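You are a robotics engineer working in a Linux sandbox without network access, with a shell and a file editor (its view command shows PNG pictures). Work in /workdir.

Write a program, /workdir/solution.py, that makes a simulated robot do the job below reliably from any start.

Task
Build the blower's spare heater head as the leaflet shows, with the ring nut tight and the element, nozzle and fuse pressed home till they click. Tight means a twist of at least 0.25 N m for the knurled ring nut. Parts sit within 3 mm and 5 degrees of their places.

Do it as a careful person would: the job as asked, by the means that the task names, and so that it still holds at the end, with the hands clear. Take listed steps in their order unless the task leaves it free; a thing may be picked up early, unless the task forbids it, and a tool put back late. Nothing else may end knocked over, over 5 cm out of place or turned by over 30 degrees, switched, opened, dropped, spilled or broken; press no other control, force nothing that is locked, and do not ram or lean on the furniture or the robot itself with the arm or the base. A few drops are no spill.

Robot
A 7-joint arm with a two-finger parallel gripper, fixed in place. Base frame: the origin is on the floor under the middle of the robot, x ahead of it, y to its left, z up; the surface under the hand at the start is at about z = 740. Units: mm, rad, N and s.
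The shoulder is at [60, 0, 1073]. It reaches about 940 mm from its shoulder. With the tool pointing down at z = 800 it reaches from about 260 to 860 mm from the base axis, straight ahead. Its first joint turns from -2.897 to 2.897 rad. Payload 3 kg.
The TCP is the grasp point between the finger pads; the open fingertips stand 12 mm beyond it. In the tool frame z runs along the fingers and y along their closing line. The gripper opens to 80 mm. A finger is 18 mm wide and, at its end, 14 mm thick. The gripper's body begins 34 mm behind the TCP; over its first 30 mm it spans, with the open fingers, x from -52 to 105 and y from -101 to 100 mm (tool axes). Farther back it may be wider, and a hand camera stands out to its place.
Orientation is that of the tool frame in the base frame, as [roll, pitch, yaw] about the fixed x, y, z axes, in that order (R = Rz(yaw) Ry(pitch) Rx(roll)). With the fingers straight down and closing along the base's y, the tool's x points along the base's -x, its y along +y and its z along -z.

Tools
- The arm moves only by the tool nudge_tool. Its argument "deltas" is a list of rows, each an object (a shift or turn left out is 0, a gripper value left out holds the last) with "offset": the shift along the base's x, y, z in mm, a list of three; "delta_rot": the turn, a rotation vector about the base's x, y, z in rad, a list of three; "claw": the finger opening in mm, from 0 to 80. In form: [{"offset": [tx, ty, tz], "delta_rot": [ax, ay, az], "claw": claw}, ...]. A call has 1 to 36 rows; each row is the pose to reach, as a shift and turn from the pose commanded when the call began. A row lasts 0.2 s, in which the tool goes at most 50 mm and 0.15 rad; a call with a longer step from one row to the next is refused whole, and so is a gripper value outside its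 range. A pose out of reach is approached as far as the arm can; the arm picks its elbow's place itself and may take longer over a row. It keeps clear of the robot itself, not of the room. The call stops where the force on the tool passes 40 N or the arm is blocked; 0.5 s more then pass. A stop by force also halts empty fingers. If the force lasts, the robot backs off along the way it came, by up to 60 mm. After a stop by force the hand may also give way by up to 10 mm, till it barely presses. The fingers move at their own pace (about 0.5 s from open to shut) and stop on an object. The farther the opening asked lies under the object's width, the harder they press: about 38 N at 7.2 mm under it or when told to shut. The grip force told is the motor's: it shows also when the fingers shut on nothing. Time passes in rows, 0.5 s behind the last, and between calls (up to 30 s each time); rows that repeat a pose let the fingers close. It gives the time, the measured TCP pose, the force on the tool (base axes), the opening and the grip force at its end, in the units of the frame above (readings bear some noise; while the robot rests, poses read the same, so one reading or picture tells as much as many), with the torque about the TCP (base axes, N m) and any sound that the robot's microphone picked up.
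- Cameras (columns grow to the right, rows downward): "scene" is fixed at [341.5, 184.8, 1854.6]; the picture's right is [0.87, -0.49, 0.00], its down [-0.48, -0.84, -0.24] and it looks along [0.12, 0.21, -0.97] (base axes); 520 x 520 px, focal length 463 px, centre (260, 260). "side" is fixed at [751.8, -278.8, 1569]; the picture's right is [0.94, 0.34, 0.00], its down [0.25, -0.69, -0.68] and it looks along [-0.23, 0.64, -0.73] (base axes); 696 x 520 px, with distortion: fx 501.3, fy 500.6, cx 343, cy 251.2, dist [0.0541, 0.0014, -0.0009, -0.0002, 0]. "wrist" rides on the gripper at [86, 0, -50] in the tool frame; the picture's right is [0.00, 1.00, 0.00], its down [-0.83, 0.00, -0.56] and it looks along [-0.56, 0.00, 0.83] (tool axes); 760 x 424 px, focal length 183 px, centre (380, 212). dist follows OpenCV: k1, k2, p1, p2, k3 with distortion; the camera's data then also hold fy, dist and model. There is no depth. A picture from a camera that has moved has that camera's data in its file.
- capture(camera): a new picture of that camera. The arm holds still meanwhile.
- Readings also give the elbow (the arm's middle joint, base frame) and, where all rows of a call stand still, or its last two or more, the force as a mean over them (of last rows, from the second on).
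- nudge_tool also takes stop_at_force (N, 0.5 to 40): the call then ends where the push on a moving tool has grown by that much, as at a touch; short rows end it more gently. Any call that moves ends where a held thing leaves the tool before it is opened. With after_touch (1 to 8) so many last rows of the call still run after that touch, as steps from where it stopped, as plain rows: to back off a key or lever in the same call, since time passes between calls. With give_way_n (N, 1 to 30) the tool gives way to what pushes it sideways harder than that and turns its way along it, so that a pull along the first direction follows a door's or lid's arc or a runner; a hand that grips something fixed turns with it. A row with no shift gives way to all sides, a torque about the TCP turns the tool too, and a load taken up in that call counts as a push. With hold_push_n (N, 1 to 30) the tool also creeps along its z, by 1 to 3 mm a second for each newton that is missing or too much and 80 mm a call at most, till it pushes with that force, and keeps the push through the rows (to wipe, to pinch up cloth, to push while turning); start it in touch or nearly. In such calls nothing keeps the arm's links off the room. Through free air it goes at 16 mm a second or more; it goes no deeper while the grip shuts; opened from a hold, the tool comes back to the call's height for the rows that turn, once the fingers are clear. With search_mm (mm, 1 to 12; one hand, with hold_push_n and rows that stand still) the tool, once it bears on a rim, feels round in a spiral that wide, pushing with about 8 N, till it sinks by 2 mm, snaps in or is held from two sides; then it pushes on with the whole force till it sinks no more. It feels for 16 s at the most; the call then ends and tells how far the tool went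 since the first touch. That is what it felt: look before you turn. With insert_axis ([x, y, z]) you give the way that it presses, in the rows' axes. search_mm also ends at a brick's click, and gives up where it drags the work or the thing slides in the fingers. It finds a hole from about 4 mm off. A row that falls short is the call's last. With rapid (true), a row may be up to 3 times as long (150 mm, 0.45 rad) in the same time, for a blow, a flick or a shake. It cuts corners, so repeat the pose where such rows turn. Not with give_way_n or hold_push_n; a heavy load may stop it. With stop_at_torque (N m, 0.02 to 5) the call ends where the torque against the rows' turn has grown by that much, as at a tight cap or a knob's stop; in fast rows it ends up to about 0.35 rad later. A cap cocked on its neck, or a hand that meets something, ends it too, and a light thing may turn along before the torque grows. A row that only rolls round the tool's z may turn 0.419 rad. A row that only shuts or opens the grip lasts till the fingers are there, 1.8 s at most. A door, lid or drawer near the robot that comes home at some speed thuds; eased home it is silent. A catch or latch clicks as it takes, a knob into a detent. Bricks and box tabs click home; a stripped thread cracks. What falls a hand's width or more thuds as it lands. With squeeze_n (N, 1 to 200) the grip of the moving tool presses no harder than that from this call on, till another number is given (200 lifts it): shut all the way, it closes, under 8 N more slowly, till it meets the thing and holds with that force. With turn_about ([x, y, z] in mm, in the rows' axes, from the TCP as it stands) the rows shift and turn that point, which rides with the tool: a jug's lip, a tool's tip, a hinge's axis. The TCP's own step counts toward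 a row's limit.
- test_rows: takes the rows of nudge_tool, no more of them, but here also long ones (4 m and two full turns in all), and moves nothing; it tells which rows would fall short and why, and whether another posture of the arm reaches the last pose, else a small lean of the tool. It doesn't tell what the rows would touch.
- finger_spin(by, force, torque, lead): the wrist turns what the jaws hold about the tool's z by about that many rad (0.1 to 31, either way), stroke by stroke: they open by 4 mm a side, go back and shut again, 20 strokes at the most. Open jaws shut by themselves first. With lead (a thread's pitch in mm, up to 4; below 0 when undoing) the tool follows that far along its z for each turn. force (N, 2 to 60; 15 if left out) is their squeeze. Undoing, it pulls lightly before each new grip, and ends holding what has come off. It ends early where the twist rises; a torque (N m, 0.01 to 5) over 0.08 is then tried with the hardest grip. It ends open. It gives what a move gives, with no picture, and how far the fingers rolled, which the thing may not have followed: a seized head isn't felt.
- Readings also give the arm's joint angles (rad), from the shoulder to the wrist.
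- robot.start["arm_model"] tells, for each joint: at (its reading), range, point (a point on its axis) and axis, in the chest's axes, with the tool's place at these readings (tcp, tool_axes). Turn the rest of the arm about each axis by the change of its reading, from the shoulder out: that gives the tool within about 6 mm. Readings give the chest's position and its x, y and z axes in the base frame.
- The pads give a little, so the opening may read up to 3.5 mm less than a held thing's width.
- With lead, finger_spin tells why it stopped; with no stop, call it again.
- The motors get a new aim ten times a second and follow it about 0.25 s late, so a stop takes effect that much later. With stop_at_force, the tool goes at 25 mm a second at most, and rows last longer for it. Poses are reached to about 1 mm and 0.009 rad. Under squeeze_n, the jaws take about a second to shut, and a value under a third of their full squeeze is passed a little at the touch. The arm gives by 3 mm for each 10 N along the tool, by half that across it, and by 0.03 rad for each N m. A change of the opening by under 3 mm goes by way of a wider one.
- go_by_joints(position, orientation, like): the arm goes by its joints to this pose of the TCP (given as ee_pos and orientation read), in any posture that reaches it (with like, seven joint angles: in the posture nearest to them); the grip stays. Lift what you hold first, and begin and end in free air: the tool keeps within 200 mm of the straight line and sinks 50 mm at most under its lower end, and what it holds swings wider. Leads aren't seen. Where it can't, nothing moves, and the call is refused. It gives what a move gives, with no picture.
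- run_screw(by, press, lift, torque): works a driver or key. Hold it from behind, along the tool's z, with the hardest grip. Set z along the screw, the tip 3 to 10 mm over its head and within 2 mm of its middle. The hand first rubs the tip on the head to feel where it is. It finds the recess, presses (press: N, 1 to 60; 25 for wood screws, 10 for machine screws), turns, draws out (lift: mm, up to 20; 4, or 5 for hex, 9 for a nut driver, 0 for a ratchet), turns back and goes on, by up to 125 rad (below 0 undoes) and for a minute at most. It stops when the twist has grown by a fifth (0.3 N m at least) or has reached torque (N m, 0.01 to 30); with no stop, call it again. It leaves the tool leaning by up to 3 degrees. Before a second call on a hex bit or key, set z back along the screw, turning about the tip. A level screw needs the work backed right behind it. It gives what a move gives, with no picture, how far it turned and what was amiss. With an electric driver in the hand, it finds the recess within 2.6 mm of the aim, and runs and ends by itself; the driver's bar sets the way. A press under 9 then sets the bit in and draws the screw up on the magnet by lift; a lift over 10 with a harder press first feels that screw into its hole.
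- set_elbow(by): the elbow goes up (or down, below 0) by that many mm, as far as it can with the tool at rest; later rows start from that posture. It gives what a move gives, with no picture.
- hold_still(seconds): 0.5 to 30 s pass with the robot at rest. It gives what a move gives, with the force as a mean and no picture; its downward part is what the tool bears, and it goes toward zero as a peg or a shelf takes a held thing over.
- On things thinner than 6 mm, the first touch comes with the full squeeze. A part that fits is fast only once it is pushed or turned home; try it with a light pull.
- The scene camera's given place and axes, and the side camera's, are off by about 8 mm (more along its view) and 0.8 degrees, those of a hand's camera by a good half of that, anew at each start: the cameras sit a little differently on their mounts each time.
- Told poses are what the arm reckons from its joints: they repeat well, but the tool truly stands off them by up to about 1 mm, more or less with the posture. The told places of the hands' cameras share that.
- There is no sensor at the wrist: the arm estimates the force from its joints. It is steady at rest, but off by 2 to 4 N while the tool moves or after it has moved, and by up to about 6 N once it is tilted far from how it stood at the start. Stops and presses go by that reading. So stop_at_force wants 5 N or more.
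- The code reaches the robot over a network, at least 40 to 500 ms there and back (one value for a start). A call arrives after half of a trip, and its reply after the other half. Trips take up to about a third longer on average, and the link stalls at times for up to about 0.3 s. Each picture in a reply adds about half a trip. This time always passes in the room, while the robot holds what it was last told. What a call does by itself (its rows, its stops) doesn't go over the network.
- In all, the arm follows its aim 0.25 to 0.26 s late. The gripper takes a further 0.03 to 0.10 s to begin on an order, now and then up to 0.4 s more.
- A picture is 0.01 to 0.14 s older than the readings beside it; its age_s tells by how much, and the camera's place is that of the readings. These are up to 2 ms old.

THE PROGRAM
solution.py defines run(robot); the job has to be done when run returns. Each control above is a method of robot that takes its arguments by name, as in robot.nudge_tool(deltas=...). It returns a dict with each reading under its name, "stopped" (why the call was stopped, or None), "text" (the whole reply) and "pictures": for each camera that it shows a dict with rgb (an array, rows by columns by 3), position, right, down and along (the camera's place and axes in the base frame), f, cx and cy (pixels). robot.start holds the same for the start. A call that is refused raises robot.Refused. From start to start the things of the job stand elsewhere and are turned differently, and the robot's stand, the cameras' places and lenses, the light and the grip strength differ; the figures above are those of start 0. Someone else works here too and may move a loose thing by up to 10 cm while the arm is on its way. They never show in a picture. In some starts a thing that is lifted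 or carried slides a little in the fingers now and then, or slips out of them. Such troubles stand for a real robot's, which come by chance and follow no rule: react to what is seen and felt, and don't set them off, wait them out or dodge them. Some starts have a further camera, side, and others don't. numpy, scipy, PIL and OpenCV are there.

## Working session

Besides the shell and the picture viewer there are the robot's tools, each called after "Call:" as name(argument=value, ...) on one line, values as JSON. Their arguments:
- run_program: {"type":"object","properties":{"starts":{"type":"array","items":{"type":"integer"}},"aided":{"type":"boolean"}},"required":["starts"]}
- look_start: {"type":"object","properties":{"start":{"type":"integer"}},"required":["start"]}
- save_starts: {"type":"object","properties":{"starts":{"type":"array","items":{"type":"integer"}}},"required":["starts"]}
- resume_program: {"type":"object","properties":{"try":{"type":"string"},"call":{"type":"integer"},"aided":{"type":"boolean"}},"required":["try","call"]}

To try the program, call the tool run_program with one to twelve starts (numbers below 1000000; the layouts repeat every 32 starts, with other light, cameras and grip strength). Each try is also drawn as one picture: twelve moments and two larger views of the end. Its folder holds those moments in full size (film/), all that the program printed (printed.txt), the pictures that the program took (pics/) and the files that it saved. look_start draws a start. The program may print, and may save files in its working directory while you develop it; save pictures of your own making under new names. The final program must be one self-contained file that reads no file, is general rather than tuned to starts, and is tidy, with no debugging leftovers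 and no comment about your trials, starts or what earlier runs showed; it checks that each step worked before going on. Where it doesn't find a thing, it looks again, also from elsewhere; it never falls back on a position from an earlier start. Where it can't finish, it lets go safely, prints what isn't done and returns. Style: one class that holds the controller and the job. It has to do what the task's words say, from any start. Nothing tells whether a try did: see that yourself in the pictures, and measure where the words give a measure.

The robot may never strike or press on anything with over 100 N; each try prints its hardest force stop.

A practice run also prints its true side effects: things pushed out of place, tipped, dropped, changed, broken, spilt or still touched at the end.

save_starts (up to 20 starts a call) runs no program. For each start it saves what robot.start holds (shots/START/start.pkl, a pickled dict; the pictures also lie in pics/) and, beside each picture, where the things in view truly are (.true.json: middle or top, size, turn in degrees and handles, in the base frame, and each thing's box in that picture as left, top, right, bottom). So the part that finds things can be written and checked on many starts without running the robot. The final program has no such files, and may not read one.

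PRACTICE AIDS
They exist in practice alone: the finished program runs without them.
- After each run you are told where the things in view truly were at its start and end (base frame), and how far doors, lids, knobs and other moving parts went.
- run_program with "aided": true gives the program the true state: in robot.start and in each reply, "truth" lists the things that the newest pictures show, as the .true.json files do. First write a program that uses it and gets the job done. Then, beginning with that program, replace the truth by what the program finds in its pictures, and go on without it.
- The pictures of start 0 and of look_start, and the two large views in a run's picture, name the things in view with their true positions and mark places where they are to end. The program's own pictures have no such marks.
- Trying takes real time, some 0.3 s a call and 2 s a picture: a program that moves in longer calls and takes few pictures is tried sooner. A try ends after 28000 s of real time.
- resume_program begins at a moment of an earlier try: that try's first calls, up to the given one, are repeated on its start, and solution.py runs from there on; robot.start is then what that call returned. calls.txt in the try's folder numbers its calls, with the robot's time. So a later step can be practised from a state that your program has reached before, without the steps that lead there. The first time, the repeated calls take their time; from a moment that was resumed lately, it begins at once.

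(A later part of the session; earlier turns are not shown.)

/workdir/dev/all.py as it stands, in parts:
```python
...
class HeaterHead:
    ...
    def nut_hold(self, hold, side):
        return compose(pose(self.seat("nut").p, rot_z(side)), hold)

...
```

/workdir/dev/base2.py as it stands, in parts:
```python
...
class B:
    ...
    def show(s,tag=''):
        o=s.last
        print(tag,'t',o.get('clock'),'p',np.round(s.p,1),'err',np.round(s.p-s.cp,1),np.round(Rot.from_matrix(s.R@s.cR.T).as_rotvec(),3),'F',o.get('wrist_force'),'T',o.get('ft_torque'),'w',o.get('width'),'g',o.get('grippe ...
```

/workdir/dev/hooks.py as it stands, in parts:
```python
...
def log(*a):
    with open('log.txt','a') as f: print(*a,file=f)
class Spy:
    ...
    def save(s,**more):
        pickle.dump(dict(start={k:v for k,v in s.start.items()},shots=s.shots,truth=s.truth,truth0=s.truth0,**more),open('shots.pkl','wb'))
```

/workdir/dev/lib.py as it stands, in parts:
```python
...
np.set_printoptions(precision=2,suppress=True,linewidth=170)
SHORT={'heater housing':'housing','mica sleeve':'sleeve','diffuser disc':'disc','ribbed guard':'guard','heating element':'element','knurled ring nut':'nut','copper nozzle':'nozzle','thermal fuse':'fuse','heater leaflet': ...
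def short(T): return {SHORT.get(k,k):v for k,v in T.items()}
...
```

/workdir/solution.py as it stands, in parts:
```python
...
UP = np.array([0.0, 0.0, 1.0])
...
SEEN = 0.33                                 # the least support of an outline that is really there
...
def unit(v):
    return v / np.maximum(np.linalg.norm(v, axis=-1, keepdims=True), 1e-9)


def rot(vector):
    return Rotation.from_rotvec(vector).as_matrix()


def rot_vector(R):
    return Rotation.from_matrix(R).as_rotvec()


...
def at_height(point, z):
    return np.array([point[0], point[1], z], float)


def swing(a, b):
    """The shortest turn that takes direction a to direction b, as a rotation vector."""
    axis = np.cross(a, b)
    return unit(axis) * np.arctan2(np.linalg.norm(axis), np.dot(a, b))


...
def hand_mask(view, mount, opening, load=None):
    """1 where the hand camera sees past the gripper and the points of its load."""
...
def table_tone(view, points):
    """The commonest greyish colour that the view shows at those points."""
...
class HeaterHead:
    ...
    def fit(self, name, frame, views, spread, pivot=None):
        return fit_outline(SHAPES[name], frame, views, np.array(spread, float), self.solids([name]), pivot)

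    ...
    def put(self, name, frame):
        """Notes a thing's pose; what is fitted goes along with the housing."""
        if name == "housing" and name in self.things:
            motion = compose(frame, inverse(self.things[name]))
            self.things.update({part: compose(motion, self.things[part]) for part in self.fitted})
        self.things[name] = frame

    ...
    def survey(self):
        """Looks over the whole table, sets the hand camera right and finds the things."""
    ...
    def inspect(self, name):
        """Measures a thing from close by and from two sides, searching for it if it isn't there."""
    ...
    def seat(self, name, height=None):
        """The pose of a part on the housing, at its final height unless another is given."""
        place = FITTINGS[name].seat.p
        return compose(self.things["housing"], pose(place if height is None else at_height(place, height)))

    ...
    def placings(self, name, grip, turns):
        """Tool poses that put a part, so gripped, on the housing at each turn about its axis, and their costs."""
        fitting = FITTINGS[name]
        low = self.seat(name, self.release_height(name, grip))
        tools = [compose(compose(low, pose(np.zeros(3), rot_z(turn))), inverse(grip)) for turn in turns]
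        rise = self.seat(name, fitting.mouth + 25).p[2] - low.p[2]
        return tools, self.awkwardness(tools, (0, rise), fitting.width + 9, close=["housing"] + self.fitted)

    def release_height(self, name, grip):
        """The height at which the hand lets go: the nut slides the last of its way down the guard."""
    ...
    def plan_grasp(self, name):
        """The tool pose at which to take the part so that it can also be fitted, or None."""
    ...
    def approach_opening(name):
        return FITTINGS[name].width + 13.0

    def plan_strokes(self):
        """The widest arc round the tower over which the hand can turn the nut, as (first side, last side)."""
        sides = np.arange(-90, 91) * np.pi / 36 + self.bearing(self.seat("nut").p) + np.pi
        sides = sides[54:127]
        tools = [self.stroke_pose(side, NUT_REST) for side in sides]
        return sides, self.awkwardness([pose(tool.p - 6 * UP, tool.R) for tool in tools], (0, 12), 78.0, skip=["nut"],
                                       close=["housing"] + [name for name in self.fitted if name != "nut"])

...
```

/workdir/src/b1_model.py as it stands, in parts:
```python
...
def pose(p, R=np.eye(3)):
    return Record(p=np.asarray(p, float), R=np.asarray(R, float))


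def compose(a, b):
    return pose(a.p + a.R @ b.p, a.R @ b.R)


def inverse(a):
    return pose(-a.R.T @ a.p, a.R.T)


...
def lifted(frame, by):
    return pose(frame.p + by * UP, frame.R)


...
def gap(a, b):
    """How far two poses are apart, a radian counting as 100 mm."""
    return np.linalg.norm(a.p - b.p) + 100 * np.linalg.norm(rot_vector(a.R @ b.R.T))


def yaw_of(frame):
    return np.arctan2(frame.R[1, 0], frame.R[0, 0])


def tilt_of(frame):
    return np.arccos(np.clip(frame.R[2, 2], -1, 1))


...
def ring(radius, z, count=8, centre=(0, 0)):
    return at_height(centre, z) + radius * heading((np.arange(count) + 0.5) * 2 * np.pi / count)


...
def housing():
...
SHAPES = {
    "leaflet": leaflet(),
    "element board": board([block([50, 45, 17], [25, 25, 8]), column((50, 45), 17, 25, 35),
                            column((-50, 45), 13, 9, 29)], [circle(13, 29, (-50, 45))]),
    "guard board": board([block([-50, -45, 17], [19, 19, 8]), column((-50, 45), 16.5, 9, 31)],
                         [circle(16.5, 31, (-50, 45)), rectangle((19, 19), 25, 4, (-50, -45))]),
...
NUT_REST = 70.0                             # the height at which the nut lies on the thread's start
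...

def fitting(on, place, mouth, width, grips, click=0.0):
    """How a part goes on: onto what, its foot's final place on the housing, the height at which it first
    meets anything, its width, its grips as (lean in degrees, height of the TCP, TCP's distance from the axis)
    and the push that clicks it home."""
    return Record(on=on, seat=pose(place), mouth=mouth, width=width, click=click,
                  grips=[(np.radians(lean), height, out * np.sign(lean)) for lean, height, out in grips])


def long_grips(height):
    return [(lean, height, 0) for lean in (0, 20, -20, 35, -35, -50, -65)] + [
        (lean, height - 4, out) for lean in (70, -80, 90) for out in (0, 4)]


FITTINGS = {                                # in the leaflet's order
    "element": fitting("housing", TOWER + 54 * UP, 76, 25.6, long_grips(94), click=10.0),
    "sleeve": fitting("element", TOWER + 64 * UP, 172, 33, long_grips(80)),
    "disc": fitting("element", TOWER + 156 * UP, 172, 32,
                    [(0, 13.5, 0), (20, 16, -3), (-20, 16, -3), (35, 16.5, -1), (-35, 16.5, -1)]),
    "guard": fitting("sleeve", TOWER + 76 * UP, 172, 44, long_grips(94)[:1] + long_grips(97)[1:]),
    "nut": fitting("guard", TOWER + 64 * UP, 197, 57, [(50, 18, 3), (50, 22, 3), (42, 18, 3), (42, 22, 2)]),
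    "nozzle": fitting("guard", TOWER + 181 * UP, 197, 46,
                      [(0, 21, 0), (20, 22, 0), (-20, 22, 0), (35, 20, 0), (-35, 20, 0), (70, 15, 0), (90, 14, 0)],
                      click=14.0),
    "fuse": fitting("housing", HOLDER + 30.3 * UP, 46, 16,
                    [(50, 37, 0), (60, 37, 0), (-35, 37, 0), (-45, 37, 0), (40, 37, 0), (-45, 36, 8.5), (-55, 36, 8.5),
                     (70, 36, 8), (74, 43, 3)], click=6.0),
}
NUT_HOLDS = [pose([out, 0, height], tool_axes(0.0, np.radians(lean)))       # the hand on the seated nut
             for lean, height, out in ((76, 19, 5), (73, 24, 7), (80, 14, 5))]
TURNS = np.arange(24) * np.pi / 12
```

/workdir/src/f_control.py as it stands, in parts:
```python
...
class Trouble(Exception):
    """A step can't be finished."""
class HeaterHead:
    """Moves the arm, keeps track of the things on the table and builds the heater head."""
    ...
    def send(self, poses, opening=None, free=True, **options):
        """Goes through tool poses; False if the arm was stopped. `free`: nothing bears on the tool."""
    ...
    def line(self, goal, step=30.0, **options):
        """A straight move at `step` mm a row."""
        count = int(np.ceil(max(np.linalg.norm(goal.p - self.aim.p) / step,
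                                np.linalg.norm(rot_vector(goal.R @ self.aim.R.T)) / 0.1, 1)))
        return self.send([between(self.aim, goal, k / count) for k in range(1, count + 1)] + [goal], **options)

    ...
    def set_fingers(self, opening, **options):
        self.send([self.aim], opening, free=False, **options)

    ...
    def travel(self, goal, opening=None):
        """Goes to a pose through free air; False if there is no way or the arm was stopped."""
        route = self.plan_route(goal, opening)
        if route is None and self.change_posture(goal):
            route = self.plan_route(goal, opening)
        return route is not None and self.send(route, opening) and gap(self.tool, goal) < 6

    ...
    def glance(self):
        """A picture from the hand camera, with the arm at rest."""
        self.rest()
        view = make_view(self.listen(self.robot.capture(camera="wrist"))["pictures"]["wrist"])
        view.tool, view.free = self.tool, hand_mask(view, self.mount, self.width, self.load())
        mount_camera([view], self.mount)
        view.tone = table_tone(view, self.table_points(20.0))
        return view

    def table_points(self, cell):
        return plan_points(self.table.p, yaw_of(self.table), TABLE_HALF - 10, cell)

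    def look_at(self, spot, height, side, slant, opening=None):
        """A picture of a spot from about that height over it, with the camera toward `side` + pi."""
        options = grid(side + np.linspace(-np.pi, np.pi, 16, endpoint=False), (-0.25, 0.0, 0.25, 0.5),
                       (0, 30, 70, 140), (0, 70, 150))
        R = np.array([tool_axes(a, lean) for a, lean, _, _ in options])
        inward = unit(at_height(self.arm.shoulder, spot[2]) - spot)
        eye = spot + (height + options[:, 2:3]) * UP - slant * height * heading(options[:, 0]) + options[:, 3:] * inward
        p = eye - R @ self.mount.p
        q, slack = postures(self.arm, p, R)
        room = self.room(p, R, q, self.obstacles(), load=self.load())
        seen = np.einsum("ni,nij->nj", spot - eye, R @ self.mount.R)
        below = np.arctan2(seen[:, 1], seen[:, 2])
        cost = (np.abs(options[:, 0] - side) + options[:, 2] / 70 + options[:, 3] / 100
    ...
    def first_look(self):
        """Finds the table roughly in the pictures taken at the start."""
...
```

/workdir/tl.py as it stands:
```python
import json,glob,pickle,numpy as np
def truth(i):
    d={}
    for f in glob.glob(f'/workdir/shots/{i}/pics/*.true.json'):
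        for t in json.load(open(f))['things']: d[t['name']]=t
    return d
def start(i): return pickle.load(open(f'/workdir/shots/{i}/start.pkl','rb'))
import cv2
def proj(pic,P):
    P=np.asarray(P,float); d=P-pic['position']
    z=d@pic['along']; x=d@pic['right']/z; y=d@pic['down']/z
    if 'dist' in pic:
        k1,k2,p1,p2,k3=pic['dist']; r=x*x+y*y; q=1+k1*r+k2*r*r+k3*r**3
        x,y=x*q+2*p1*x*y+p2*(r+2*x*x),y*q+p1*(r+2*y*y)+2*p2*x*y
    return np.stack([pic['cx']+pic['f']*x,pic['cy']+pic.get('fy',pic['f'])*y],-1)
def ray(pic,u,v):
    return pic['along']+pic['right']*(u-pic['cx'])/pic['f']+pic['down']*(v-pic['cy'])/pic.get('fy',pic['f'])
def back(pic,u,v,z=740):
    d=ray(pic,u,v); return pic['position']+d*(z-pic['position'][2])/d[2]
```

```bash
cd /workdir && python - <<'E'
def sub(f,a,b):
    s=open(f).read(); assert s.count(a)==1,(f,a,s.count(a)); open(f,'w').write(s.replace(a,b))
sub('src/f_control.py','''        view.tone = table_tone(view, self.table_points(20.0))
        return view
''','''        view.tone = table_tone(view, self.table_points(20.0))
        return view

    def measure_grip(self, view):
        """Sees how the held part sits in the fingers; False if it isn't there."""
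        own = Record(o=self.mount.p, A=self.mount.R, K=view.K, soft=view.soft, free=hand_mask(view, self.mount, self.width))
        thing, centre = SHAPES[self.held], pose(np.zeros(3))
        near, far = (fit_outline(thing, self.grip, [own], np.array([shift, 0.1, shift, 0.002, turn, 1e-5]), pivot=centre)
                     for shift, turn in ((0.6, 0.012), (4.0, 0.08)))
        found = far if far.support > near.support + 0.04 else near
        if not self.holds(self.held) or found.support < SEEN:
            return False
        self.grip = found.frame
        return True

    def holds(self, name):
        return -4.5 < self.width - FITTINGS[name].width < 2.5
''')
E
cat > src/i_work.py <<'E'

    # ---- taking parts

    def confirm(self, name, view, slack=1.0):
        """Measures a thing again in one view; False if it isn't where it was."""
        found = self.fit(name, self.things[name], [view], [slack, slack, 0.3, 1e-4, 1e-4, 0.004 * (name == "housing")])
        if found.support > SEEN:
            self.put(name, found.frame)
        return found.support > SEEN

    def take(self, name, tool):
        """Grips a part at that tool pose and lifts it; False if it has moved or was missed."""
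        hand, opening = compose(inverse(self.things[name]), tool), self.approach_opening(name)
        if not (self.travel(lifted(tool, 60), opening) and self.confirm(name, self.glance())):
            return False
        tool = compose(self.things[name], hand)
        self.line(lifted(tool, 60))
        if self.line(tool, 5.0, stop_at_force=7):
            self.set_fingers(0.0, squeeze_n=200)
        if not self.holds(name):
            self.set_fingers(opening)
            self.shift(60 * UP, 10.0)
            return False
        grip = compose(inverse(self.tool), self.things[name])
        axis = unit(grip.R[:, 2] * [1, 0, 1])
        self.held, self.grip = name, pose(grip.p * [1, 0, 1], rot(swing(grip.R[:, 2], axis)) @ grip.R)
        self.last_seen[name] = self.things.pop(name).p
        self.shift(60 * UP, 6.0)
        return self.keeps_hold(self.glance())

    def keeps_hold(self, view):
        """Checks on the held part, and notes its loss."""
        if self.measure_grip(view):
            return True
        if self.holds(self.held):
            return True
        self.last_seen[self.held], self.held = self.tool.p, None
        return False

    def pick(self, name):
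        for _ in range(6):
            self.inspect(name)
            tool = self.plan_grasp(name)
            if tool is None:
                raise Trouble(f"the hand can't get at the {name}")
            if self.take(name, tool):
                return
        raise Trouble(f"the {name} can't be gripped")

    # ---- putting parts on

    def foot(self):
        """Where the held part's foot is, from its place on the housing."""
        return compose(self.tool, self.grip).p - self.seat(self.held, 0).p

    def line_up(self):
        """Brings the held part over its place and measures both; gives the part's pose there, or None."""
        name, fitting = self.held, FITTINGS[self.held]
        turns = np.array([0, np.pi]) if name == "element" else TURNS
        for _ in range(5):
            tools, cost = self.placings(name, self.grip, turns)
            cost += 0.25 * np.array([np.linalg.norm(rot_vector(tool.R @ self.aim.R.T)) for tool in tools])
            if not np.isfinite(cost.min()):
                return None
            turn = turns[cost.argmin()]
            arrived = self.travel(compose(turned(self.seat(name, fitting.mouth + 32), turn), inverse(self.grip)))
            view = self.glance()
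            if not self.keeps_hold(view):
                return None
            if not (arrived and self.confirm("housing", view, 1.5)):
                self.inspect("housing")
                continue
            part = turned(self.seat(name, 0), turn)
            if fitting.on in ("sleeve", "guard"):
                self.confirm(fitting.on, view, 0.4)
                top = self.things[fitting.on]
                part.p = at_height(top.p, part.p[2])
            if gap(compose(self.tool, self.grip), lifted(part, fitting.mouth + 32)) < 12:
                return part
        return None

    def sink(self, height, step, trim=None):
        """Lowers the held part's foot to that height; False if it meets something.

        With `trim`, a pose of the part, the way is corrected toward that pose's axis.
        """
        now = compose(self.tool, self.grip)
        by = (height - self.foot()[2]) * UP
        if trim is not None:
            by[:2] = 0.8 * (trim.p - now.p)[:2]
        return self.shift(by, step, stop_at_force=5, free=False) and self.foot()[2] < height + 1.1

    def lower(self, part):
        """Feeds the held part down onto its place, feeling round where it catches; False if it sticks."""
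        name, fitting = self.held, FITTINGS[self.held]
        end = self.release_height(name, self.grip)
        self.line(compose(lifted(part, fitting.mouth + 14), inverse(self.grip)), 5.0)
        pecks, offset = iter(PECKS), np.zeros(3)
        while True:
            height = self.foot()[2]
            careful = any(-4 < height - catch < 16 for catch in fitting.catches)
            below = max([catch + 15 for catch in fitting.catches if catch + 16 <= height] + [end + 4])
            goal = max(height - 4, end - 2.5 * (name != "nut")) if careful or height < end + 5 else below
            if self.sink(goal, 1.0 if careful or height < end + 5 else 3.0, pose(part.p + offset) if careful else None):
                if self.foot()[2] < end + (1.5 if name == "nut" or fitting.click else -1.5):
                    return True
            elif not self.holds(name):
                return False
            elif self.foot()[2] < end + (4 if fitting.click else 2.2):
                return True
            else:
                offset = next(pecks, None)
                if offset is None:
                    return False
                self.sink(self.foot()[2] + 2.5, 2.0, pose(part.p + offset))

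    def press(self, wanted, force):
        """Pushes down in small steps, no harder than `force`, till that many parts have clicked."""
        start = self.tool.p[2]
        while self.clicks < wanted and self.tool.p[2] - self.aim.p[2] < force / 2.5 and start - self.tool.p[2] < 6:
            self.shift(-UP, free=False)
        self.shift(-UP, free=False)
        self.shift(max(self.tool.p[2] - self.aim.p[2] - 0.5, 0) * UP, free=False)
        return self.clicks >= wanted

    def let_go(self, rise):
        """Opens the fingers and rises clear of the part."""
        name = self.held
        self.things[name], self.held = compose(self.tool, self.grip), None
        self.set_fingers(FITTINGS[name].width + 9)
        self.shift(rise * UP, 12.0)

    def clicks_wanted(self, *more):
        return sum(FITTINGS[name].click > 0 for name in [*self.fitted, *more])

    def insert(self):
        """Puts the held part on the housing; False if it had to be taken off again or was lost."""
        name, fitting = self.held, FITTINGS[self.held]
        part = self.line_up()
        if part is None:
            return False
        if not (self.lower(part) and (not fitting.click or self.press(self.clicks_wanted(name), fitting.click))):
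            self.shift((fitting.mouth + 20 - self.foot()[2]) * UP, 4.0, free=False)
            return False
        self.let_go(fitting.mouth + 25 - self.foot()[2])
        self.things[name] = self.seat(name, NUT_REST if name == "nut" else None)
        self.fitted.append(name)
        view = self.glance()
        self.confirm("housing", view)
        return self.confirm(name, view, 0.6)

    def fit_part(self, name):
        for _ in range(6):
            if self.held is None:
                self.pick(name)
            if self.insert():
                return
            if name in self.fitted:
                raise Trouble(f"the {name} doesn't sit in its place")
        raise Trouble(f"the {name} can't be put on")

    # ---- the ring nut

    def turn_hand(self, plan, start, end, step=0.12, **options):
        """Swings the hand round the tower from one side to another, following the thread."""
        sides = np.linspace(start, end, 2 + int(abs(end - start) / step))[1:]
        return self.send([lifted(self.nut_hold(plan.hold, side), (side - plan.last) / np.pi)
                          for side in [*sides, end]], **options)

    def stroke(self, plan):
        """One turn of the nut with a light grip, which slips before it can drag the housing."""
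        self.set_fingers(0.0, squeeze_n=12)
        turned = self.holds("nut") and self.turn_hand(plan, plan.first, plan.last, free=False)
        self.set_fingers(76.0)
        return turned and self.turn_hand(plan, plan.last, plan.first, 0.14)

    def wrench(self, plan):
        """A short twist with a hard grip, bearing down on the housing; gives the torque that the nut took."""
        self.set_fingers(0.0, squeeze_n=200)
        start, tool, side, torque = self.aim, self.tool, plan.first, 0.0
        self.shift(-2.5 * UP, free=False)
        while torque < 0.6 and side > max(plan.first - 0.14, plan.last + 0.02):
            side -= 0.03
            self.line(lifted(self.nut_hold(plan.hold, side), start.p[2] - 2.5 - self.nut_hold(plan.hold, side).p[2]), free=False)
            lag = plan.first - side + rot_vector(self.tool.R @ tool.R.T)[2]
            torque = (lag - 0.006) / 0.03
            if torque < 0.15:
                break
        self.shift(2.5 * UP, free=False)
        self.set_fingers(76.0)
        self.turn_hand(plan, side, plan.first)
        return torque

    def reach_nut(self, plan):
        tool = lifted(self.nut_hold(plan.hold, plan.first), (plan.first - plan.last) / np.pi)
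        if not (self.travel(lifted(tool, 130), 76.0) and self.confirm("housing", self.glance(), 1.5)):
            return False
        for height in (12, 0):
            tool = lifted(self.nut_hold(plan.hold, plan.first), (plan.first - plan.last) / np.pi + height)
            if not (self.line(tool, 5.0, stop_at_force=8) and self.confirm("housing", self.glance())):
                return False
        return True

    def tighten(self):
        plan = self.plan_strokes()
        if plan is None or not self.reach_nut(plan):
            raise Trouble("the hand can't get at the ring nut")
        total = 0.0
        while total < 32:
            if not self.stroke(plan):
                raise Trouble("the ring nut can't be turned")
            total += plan.first - plan.last
            if total > 18 and self.wrench(plan) >= 0.6:
                break
        self.shift(130 * UP, 12.0)
        self.things["nut"] = self.seat("nut")

    # ---- the job

    def build(self):
        self.first_look()
        self.survey()
        for name in FITTINGS:
            self.fit_part(name)
            if name == "nut":
                self.tighten()
        self.shift(60 * UP)
E
python - <<'E'
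def sub(f,a,b):
    s=open(f).read(); assert s.count(a)==1,(f,a,s.count(a)); open(f,'w').write(s.replace(a,b))
f='/workdir/src/b1_model.py'
sub(f,'''def fitting(on, place, mouth, width, grips, click=0.0):
    """How a part goes on: onto what, its foot's final place on the housing, the height at which it first
    meets anything, its width, its grips as (lean in degrees, height of the TCP, TCP's distance from the axis)
    and the push that clicks it home."""
    return Record(on=on, seat=pose(place), mouth=mouth, width=width, click=click,''','''def fitting(on, place, catches, width, grips, click=0.0):
    """How a part goes on: onto what, its foot's final place on the housing, the heights at which it may catch
    on the way down, its width, its grips as (lean in degrees, height of the TCP, TCP's distance from the axis)
    and the push that clicks it home."""
    return Record(on=on, seat=pose(place), catches=catches, mouth=catches[0], width=width, click=click,''')
sub(f,'54 * UP, 76, 25.6, long_grips(94), click=10.0','54 * UP, (76, 64), 25.6, long_grips(94), click=14.0')
sub(f,'64 * UP, 172, 33','64 * UP, (172, 154, 76), 33')
sub(f,'156 * UP, 172, 32','156 * UP, (172,), 32')
sub(f,'76 * UP, 172, 44','76 * UP, (172, 152), 44')
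sub(f,'64 * UP, 197, 57','64 * UP, (197, 180, 164), 57')
sub(f,'181 * UP, 197, 46','181 * UP, (197,), 46')
sub(f,'click=14.0),\n    "fuse"','click=18.0),\n    "fuse"')
sub(f,'30.3 * UP, 46, 16','30.3 * UP, (46, 36), 16')
sub(f,'click=6.0','click=8.0')
sub(f,'''TURNS = np.arange(24) * np.pi / 12''','''TURNS = np.arange(24) * np.pi / 12
PECKS = np.vstack([np.zeros((2, 3)), ring(0.7, 0, 4), ring(1.3, 0, 7), ring(2.0, 0, 9)])''')
E
cat > /workdir/dev/trace.py <<'E'


SHORT={'heater housing':'housing','mica sleeve':'sleeve','diffuser disc':'disc','ribbed guard':'guard','heating element':'element','knurled ring nut':'nut','copper nozzle':'nozzle','thermal fuse':'fuse','heater leaflet':'leaflet'}
def tru(job,name):
    t={SHORT.get(k,k):v for k,v in job.robot.truth.items()}.get(name)
    return '' if t is None else f"T{name} {t['centre']} y{t['yaw']:.0f} t{t['tilt']} {t['foot_top_z']}"
def fr(name,f):
    c=f.p+f.R[:,2]*(SHAPES[name].length/2 if name in FITTINGS else 38)
    return f'{name} {c.round(1)} y{np.degrees(yaw_of(f)):.1f} t{np.degrees(tilt_of(f)):.1f}'
def gr(g): return 'None' if g is None else f'{g.p.round(2)} ax{np.degrees(np.arctan2(g.R[0,2],-g.R[2,2])):.2f}'
def trace(method,show):
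    inner=getattr(HeaterHead,method)
    def outer(self,*a,**k):
        before=Record(things=dict(self.things),grip=self.grip,held=self.held,shots=len(self.robot.shots))
        out=inner(self,*a,**k)
        try:
            text=show(self,before,out,*a,**k)
        except Exception as e: text=f'trace error {e!r}'
        if text is not None: log(f"{self.robot.n:4d} {self.robot.last['clock']:6.1f} {method}",text)
        return out
    setattr(HeaterHead,method,outer)
FITS=[]
_fo=fit_outline
def fit_outline(thing,*a,**k):
    f=_fo(thing,*a,**k); FITS.append(f); del FITS[:-4]; return f
def note_shot(s,**k):
    if s.robot.shots: s.robot.shots[-1].setdefault('notes',[]).append(dict(k,things={n:(f.p,f.R) for n,f in s.things.items()},held=s.held,grip=s.grip and (s.grip.p,s.grip.R),fitted=list(s.fitted),mount=(s.mount.p,s.mount.R)))
trace('glance',lambda s,b,o: note_shot(s,what='glance'))
trace('survey',lambda s,b,o: ' '.join(n for n in SHAPES if n not in s.things))
trace('search',lambda s,b,o,n: fr(n,s.things[n])+' '+tru(s,n))
trace('inspect',lambda s,b,o,n: note_shot(s,what='inspect',name=n,views=len(o)) or fr(n,s.things[n])+f' sup {s.fit(n,s.things[n],o,[.01]*3+[1e-5]*3).support:.2f} '+tru(s,n))
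trace('confirm',lambda s,b,o,n,*a: note_shot(s,what='confirm',name=n,ok=o) or f'{o} {fr(n,s.things[n])} d{(s.things[n].p-b.things[n].p).round(2)} sup {FITS[-1].support:.2f}/{FITS[-1].count} '+tru(s,n))
trace('measure_grip',lambda s,b,o,v: note_shot(s,what='grip',ok=o) or f'{o} w{s.width} {gr(b.grip)} -> '+' | '.join(f'{gr(f.frame)} sup {f.support:.2f}/{f.count}' for f in FITS[-2:])+'  '+fr(b.held,compose(s.tool,s.grip))+' '+tru(s,b.held))
trace('take',lambda s,b,o,n,t: f'{n} {o} w{s.width} q{s.joints}')
trace('travel',lambda s,b,o,g,*a: None if o else f'FAILED {g.p} gap {gap(s.tool,g):.1f} q{s.joints}')
trace('change_posture',lambda s,b,o,g: f'{o} q{s.joints}')
trace('line_up',lambda s,b,o: f'{o and o.p} q{s.joints}')
trace('sink',lambda s,b,o,h,st,trim=None: f'{o} to {h:.1f} foot {s.foot()} '+(f'off {(compose(s.tool,s.grip).p-trim.p)[:2]} ' if trim else '')+f'lag {(s.tool.p-s.aim.p).round(1)} F{s.force} c{s.clicks}')
trace('lower',lambda s,b,o,p: f'{o}')
trace('press',lambda s,b,o,*a: f'{o} z {s.tool.p[2]} foot {s.foot() if s.held else None} c{s.clicks}')
trace('insert',lambda s,b,o: f'{b.held} {o} c{s.clicks}')
trace('plan_strokes',lambda s,b,o: o and f'{[h is o.hold for h in NUT_HOLDS].index(True)} {o.first:.2f} {o.last:.2f}')
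trace('stroke',lambda s,b,o,p: f'{o} lag {(s.tool.p-s.aim.p).round(1)} c{s.clicks}')
trace('wrench',lambda s,b,o,p: f'{o:.2f}')
trace('tighten',lambda s,b,o: 'done')


def run(robot):
    import traceback
    spy=Spy(robot); job=HeaterHead(spy)
    try:
        job.build(); print('done',job.clicks,spy.last['clock'])
    except Trouble as e:
        print('TROUBLE',e,spy.last['clock']); log('TROUBLE',e)
    except Exception as e:
        print('CRASH',repr(e)[:200]); log(traceback.format_exc())
    spy.save()
E
cat > /workdir/mk.sh <<'E'
cd /workdir && cat src/[a-i]*_*.py dev/hooks.py dev/trace.py > solution.py && python -m py_compile solution.py && wc -l solution.py
E
cd /workdir; sed -i 's/\[a-h\]/[a-i]/g' dev/lib.py; sh mk.sh; python -m pyflakes solution.py 2>&1 | head
```

```text
1596 solution.py
python3.13: No module named pyflakes
```

Call:
run_program(starts=[1,6,8,21], aided=true)

```text
start 1: the program ran to its end; ended at 390 s after 206 calls; force stops 0; side effects: none; picture: runs/021_start1/film.png
truly, at the start (base frame, mm): heater housing middle [549.0, 154.0, 778.0], turned -178.0 degrees; mica sleeve middle [551.0, 264.0, 785.0], turned -81.0 degrees; diffuser disc middle [533.0, 483.0, 755.0], turned 172.0 degrees; ribbed guard middle [508.0, -103.0, 800.0], turned -165.0 degrees; heating element middle [624.0, 360.0, 810.0], turned -82.0 degrees; knurled ring nut middle [589.0, -41.0, 750.0], turned 79.0 degrees; copper nozzle middle [469.0, -295.0, 766.0], turned -73.0 degrees; thermal fuse middle [474.0, 18.0, 760.0], turned -76.0 degrees
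truly, at the end (base frame, mm): heater housing middle [548.0, 154.0, 778.0], turned -178.0 degrees; mica sleeve middle [563.0, 164.0, 849.0], turned -79.0 degrees; diffuser disc middle [563.0, 165.0, 902.0], turned 161.0 degrees; ribbed guard middle [563.0, 164.0, 877.0], turned -162.0 degrees; heating element middle [563.0, 164.0, 853.0], turned -178.0 degrees; knurled ring nut middle [563.0, 164.0, 820.0], turned 78.0 degrees; copper nozzle middle [469.0, -295.0, 766.0], turned -73.0 degrees; thermal fuse middle [474.0, 18.0, 760.0], turned -76.0 degrees; element board middle [572.0, 403.0, 757.0], turned -82.0 degrees; heater leaflet middle [907.0, 351.0, 873.0], turned -85.0 degrees
TROUBLE the nut doesn't sit in its place 389.4

start 6: the program ran to its end; ended at 478 s after 216 calls; force stops 0; side effects: none; picture: runs/021_start6/film.png
truly, at the start (base frame, mm): heater housing middle [604.0, 127.0, 778.0], turned -154.0 degrees; mica sleeve middle [569.0, 361.0, 785.0], turned 40.0 degrees; diffuser disc middle [528.0, 278.0, 746.0], turned -109.0 degrees; ribbed guard middle [791.0, 61.0, 800.0], turned -137.0 degrees; heating element middle [675.0, 451.0, 810.0], turned -99.0 degrees; knurled ring nut middle [605.0, -183.0, 759.0], turned -111.0 degrees; copper nozzle middle [803.0, -195.0, 766.0], turned -134.0 degrees; thermal fuse middle [684.0, 11.0, 760.0], turned -106.0 degrees; element board middle [638.0, 507.0, 757.0], turned -99.0 degrees
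truly, at the end (base frame, mm): heater housing middle [604.0, 127.0, 778.0], turned -154.0 degrees; mica sleeve middle [613.0, 142.0, 849.0], turned 36.0 degrees; diffuser disc middle [613.0, 142.0, 902.0], turned -111.0 degrees; ribbed guard middle [613.0, 143.0, 877.0], turned -139.0 degrees; heating element middle [613.0, 143.0, 853.0], turned -154.0 degrees; knurled ring nut middle [613.0, 143.0, 820.0], turned 42.0 degrees; copper nozzle middle [803.0, -195.0, 766.0], turned -134.0 degrees; thermal fuse middle [684.0, 11.0, 760.0], turned -106.0 degrees; guard board middle [598.0, -152.0, 755.0], turned -90.0 degrees; element board middle [638.0, 507.0, 757.0], turned -99.0 degrees
TROUBLE the nut doesn't sit in its place 476.8

start 8: the program ran to its end; ended at 361 s after 206 calls; force stops 0; side effects: none; picture: runs/021_start8/film.png
truly, at the start (base frame, mm): heater housing middle [668.0, -2.0, 778.0], turned -126.0 degrees; mica sleeve middle [479.0, 282.0, 785.0], turned -99.0 degrees; diffuser disc middle [448.0, 216.0, 746.0], turned -123.0 degrees; ribbed guard middle [479.0, -199.0, 800.0], turned 18.0 degrees; heating element middle [665.0, 186.0, 810.0], turned -98.0 degrees; knurled ring nut middle [451.0, -512.0, 750.0], turned 72.0 degrees; copper nozzle middle [772.0, -270.0, 766.0], turned -80.0 degrees; thermal fuse middle [682.0, -169.0, 760.0], turned 24.0 degrees; element board middle [628.0, 242.0, 757.0], turned -98.0 degrees
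truly, at the end (base frame, mm): heater housing middle [668.0, -2.0, 778.0], turned -126.0 degrees; mica sleeve middle [669.0, 15.0, 849.0], turned -105.0 degrees; diffuser disc middle [668.0, 16.0, 902.0], turned -129.0 degrees; ribbed guard middle [670.0, 16.0, 877.0], turned 27.0 degrees; heating element middle [669.0, 16.0, 853.0], turned -126.0 degrees; knurled ring nut middle [669.0, 16.0, 820.0], turned 62.0 degrees; copper nozzle middle [772.0, -270.0, 766.0], turned -80.0 degrees; thermal fuse middle [682.0, -169.0, 760.0], turned 24.0 degrees; element board middle [628.0, 242.0, 757.0], turned -98.0 degrees; heater leaflet middle [929.0, 195.0, 873.0], turned -90.0 degrees
TROUBLE the nut doesn't sit in its place 361.2

start 21: the program ran to its end; ended at 514 s after 261 calls; force stops 0; side effects: none; picture: runs/021_start21/film.png
truly, at the start (base frame, mm): heater housing middle [524.0, -48.0, 778.0], turned -159.0 degrees; mica sleeve middle [555.0, 85.0, 785.0], turned 100.0 degrees; diffuser disc middle [742.0, -64.0, 746.0], turned -110.0 degrees; ribbed guard middle [766.0, -332.0, 800.0], turned -146.0 degrees; heating element middle [616.0, 222.0, 810.0], turned -77.0 degrees; knurled ring nut middle [698.0, -435.0, 757.0], turned -177.0 degrees; copper nozzle middle [779.0, -180.0, 766.0], turned -130.0 degrees; thermal fuse middle [585.0, -364.0, 769.0], turned 10.0 degrees; guard board middle [598.0, -452.0, 755.0], turned -90.0 degrees
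truly, at the end (base frame, mm): heater housing middle [524.0, -48.0, 778.0], turned -159.0 degrees; mica sleeve middle [535.0, -33.0, 849.0], turned 105.0 degrees; diffuser disc middle [742.0, -64.0, 746.0], turned -110.0 degrees; ribbed guard middle [766.0, -332.0, 800.0], turned -146.0 degrees; heating element middle [535.0, -33.0, 854.0], turned -158.0 degrees; knurled ring nut middle [698.0, -435.0, 757.0], turned -177.0 degrees; copper nozzle middle [779.0, -180.0, 766.0], turned -130.0 degrees; thermal fuse middle [585.0, -364.0, 769.0], turned 10.0 degrees; element board middle [561.0, 260.0, 757.0], turned -77.0 degrees; heater leaflet middle [909.0, 120.0, 873.0], turned -89.0 degrees
TROUBLE the sleeve can't be found 513.3
```

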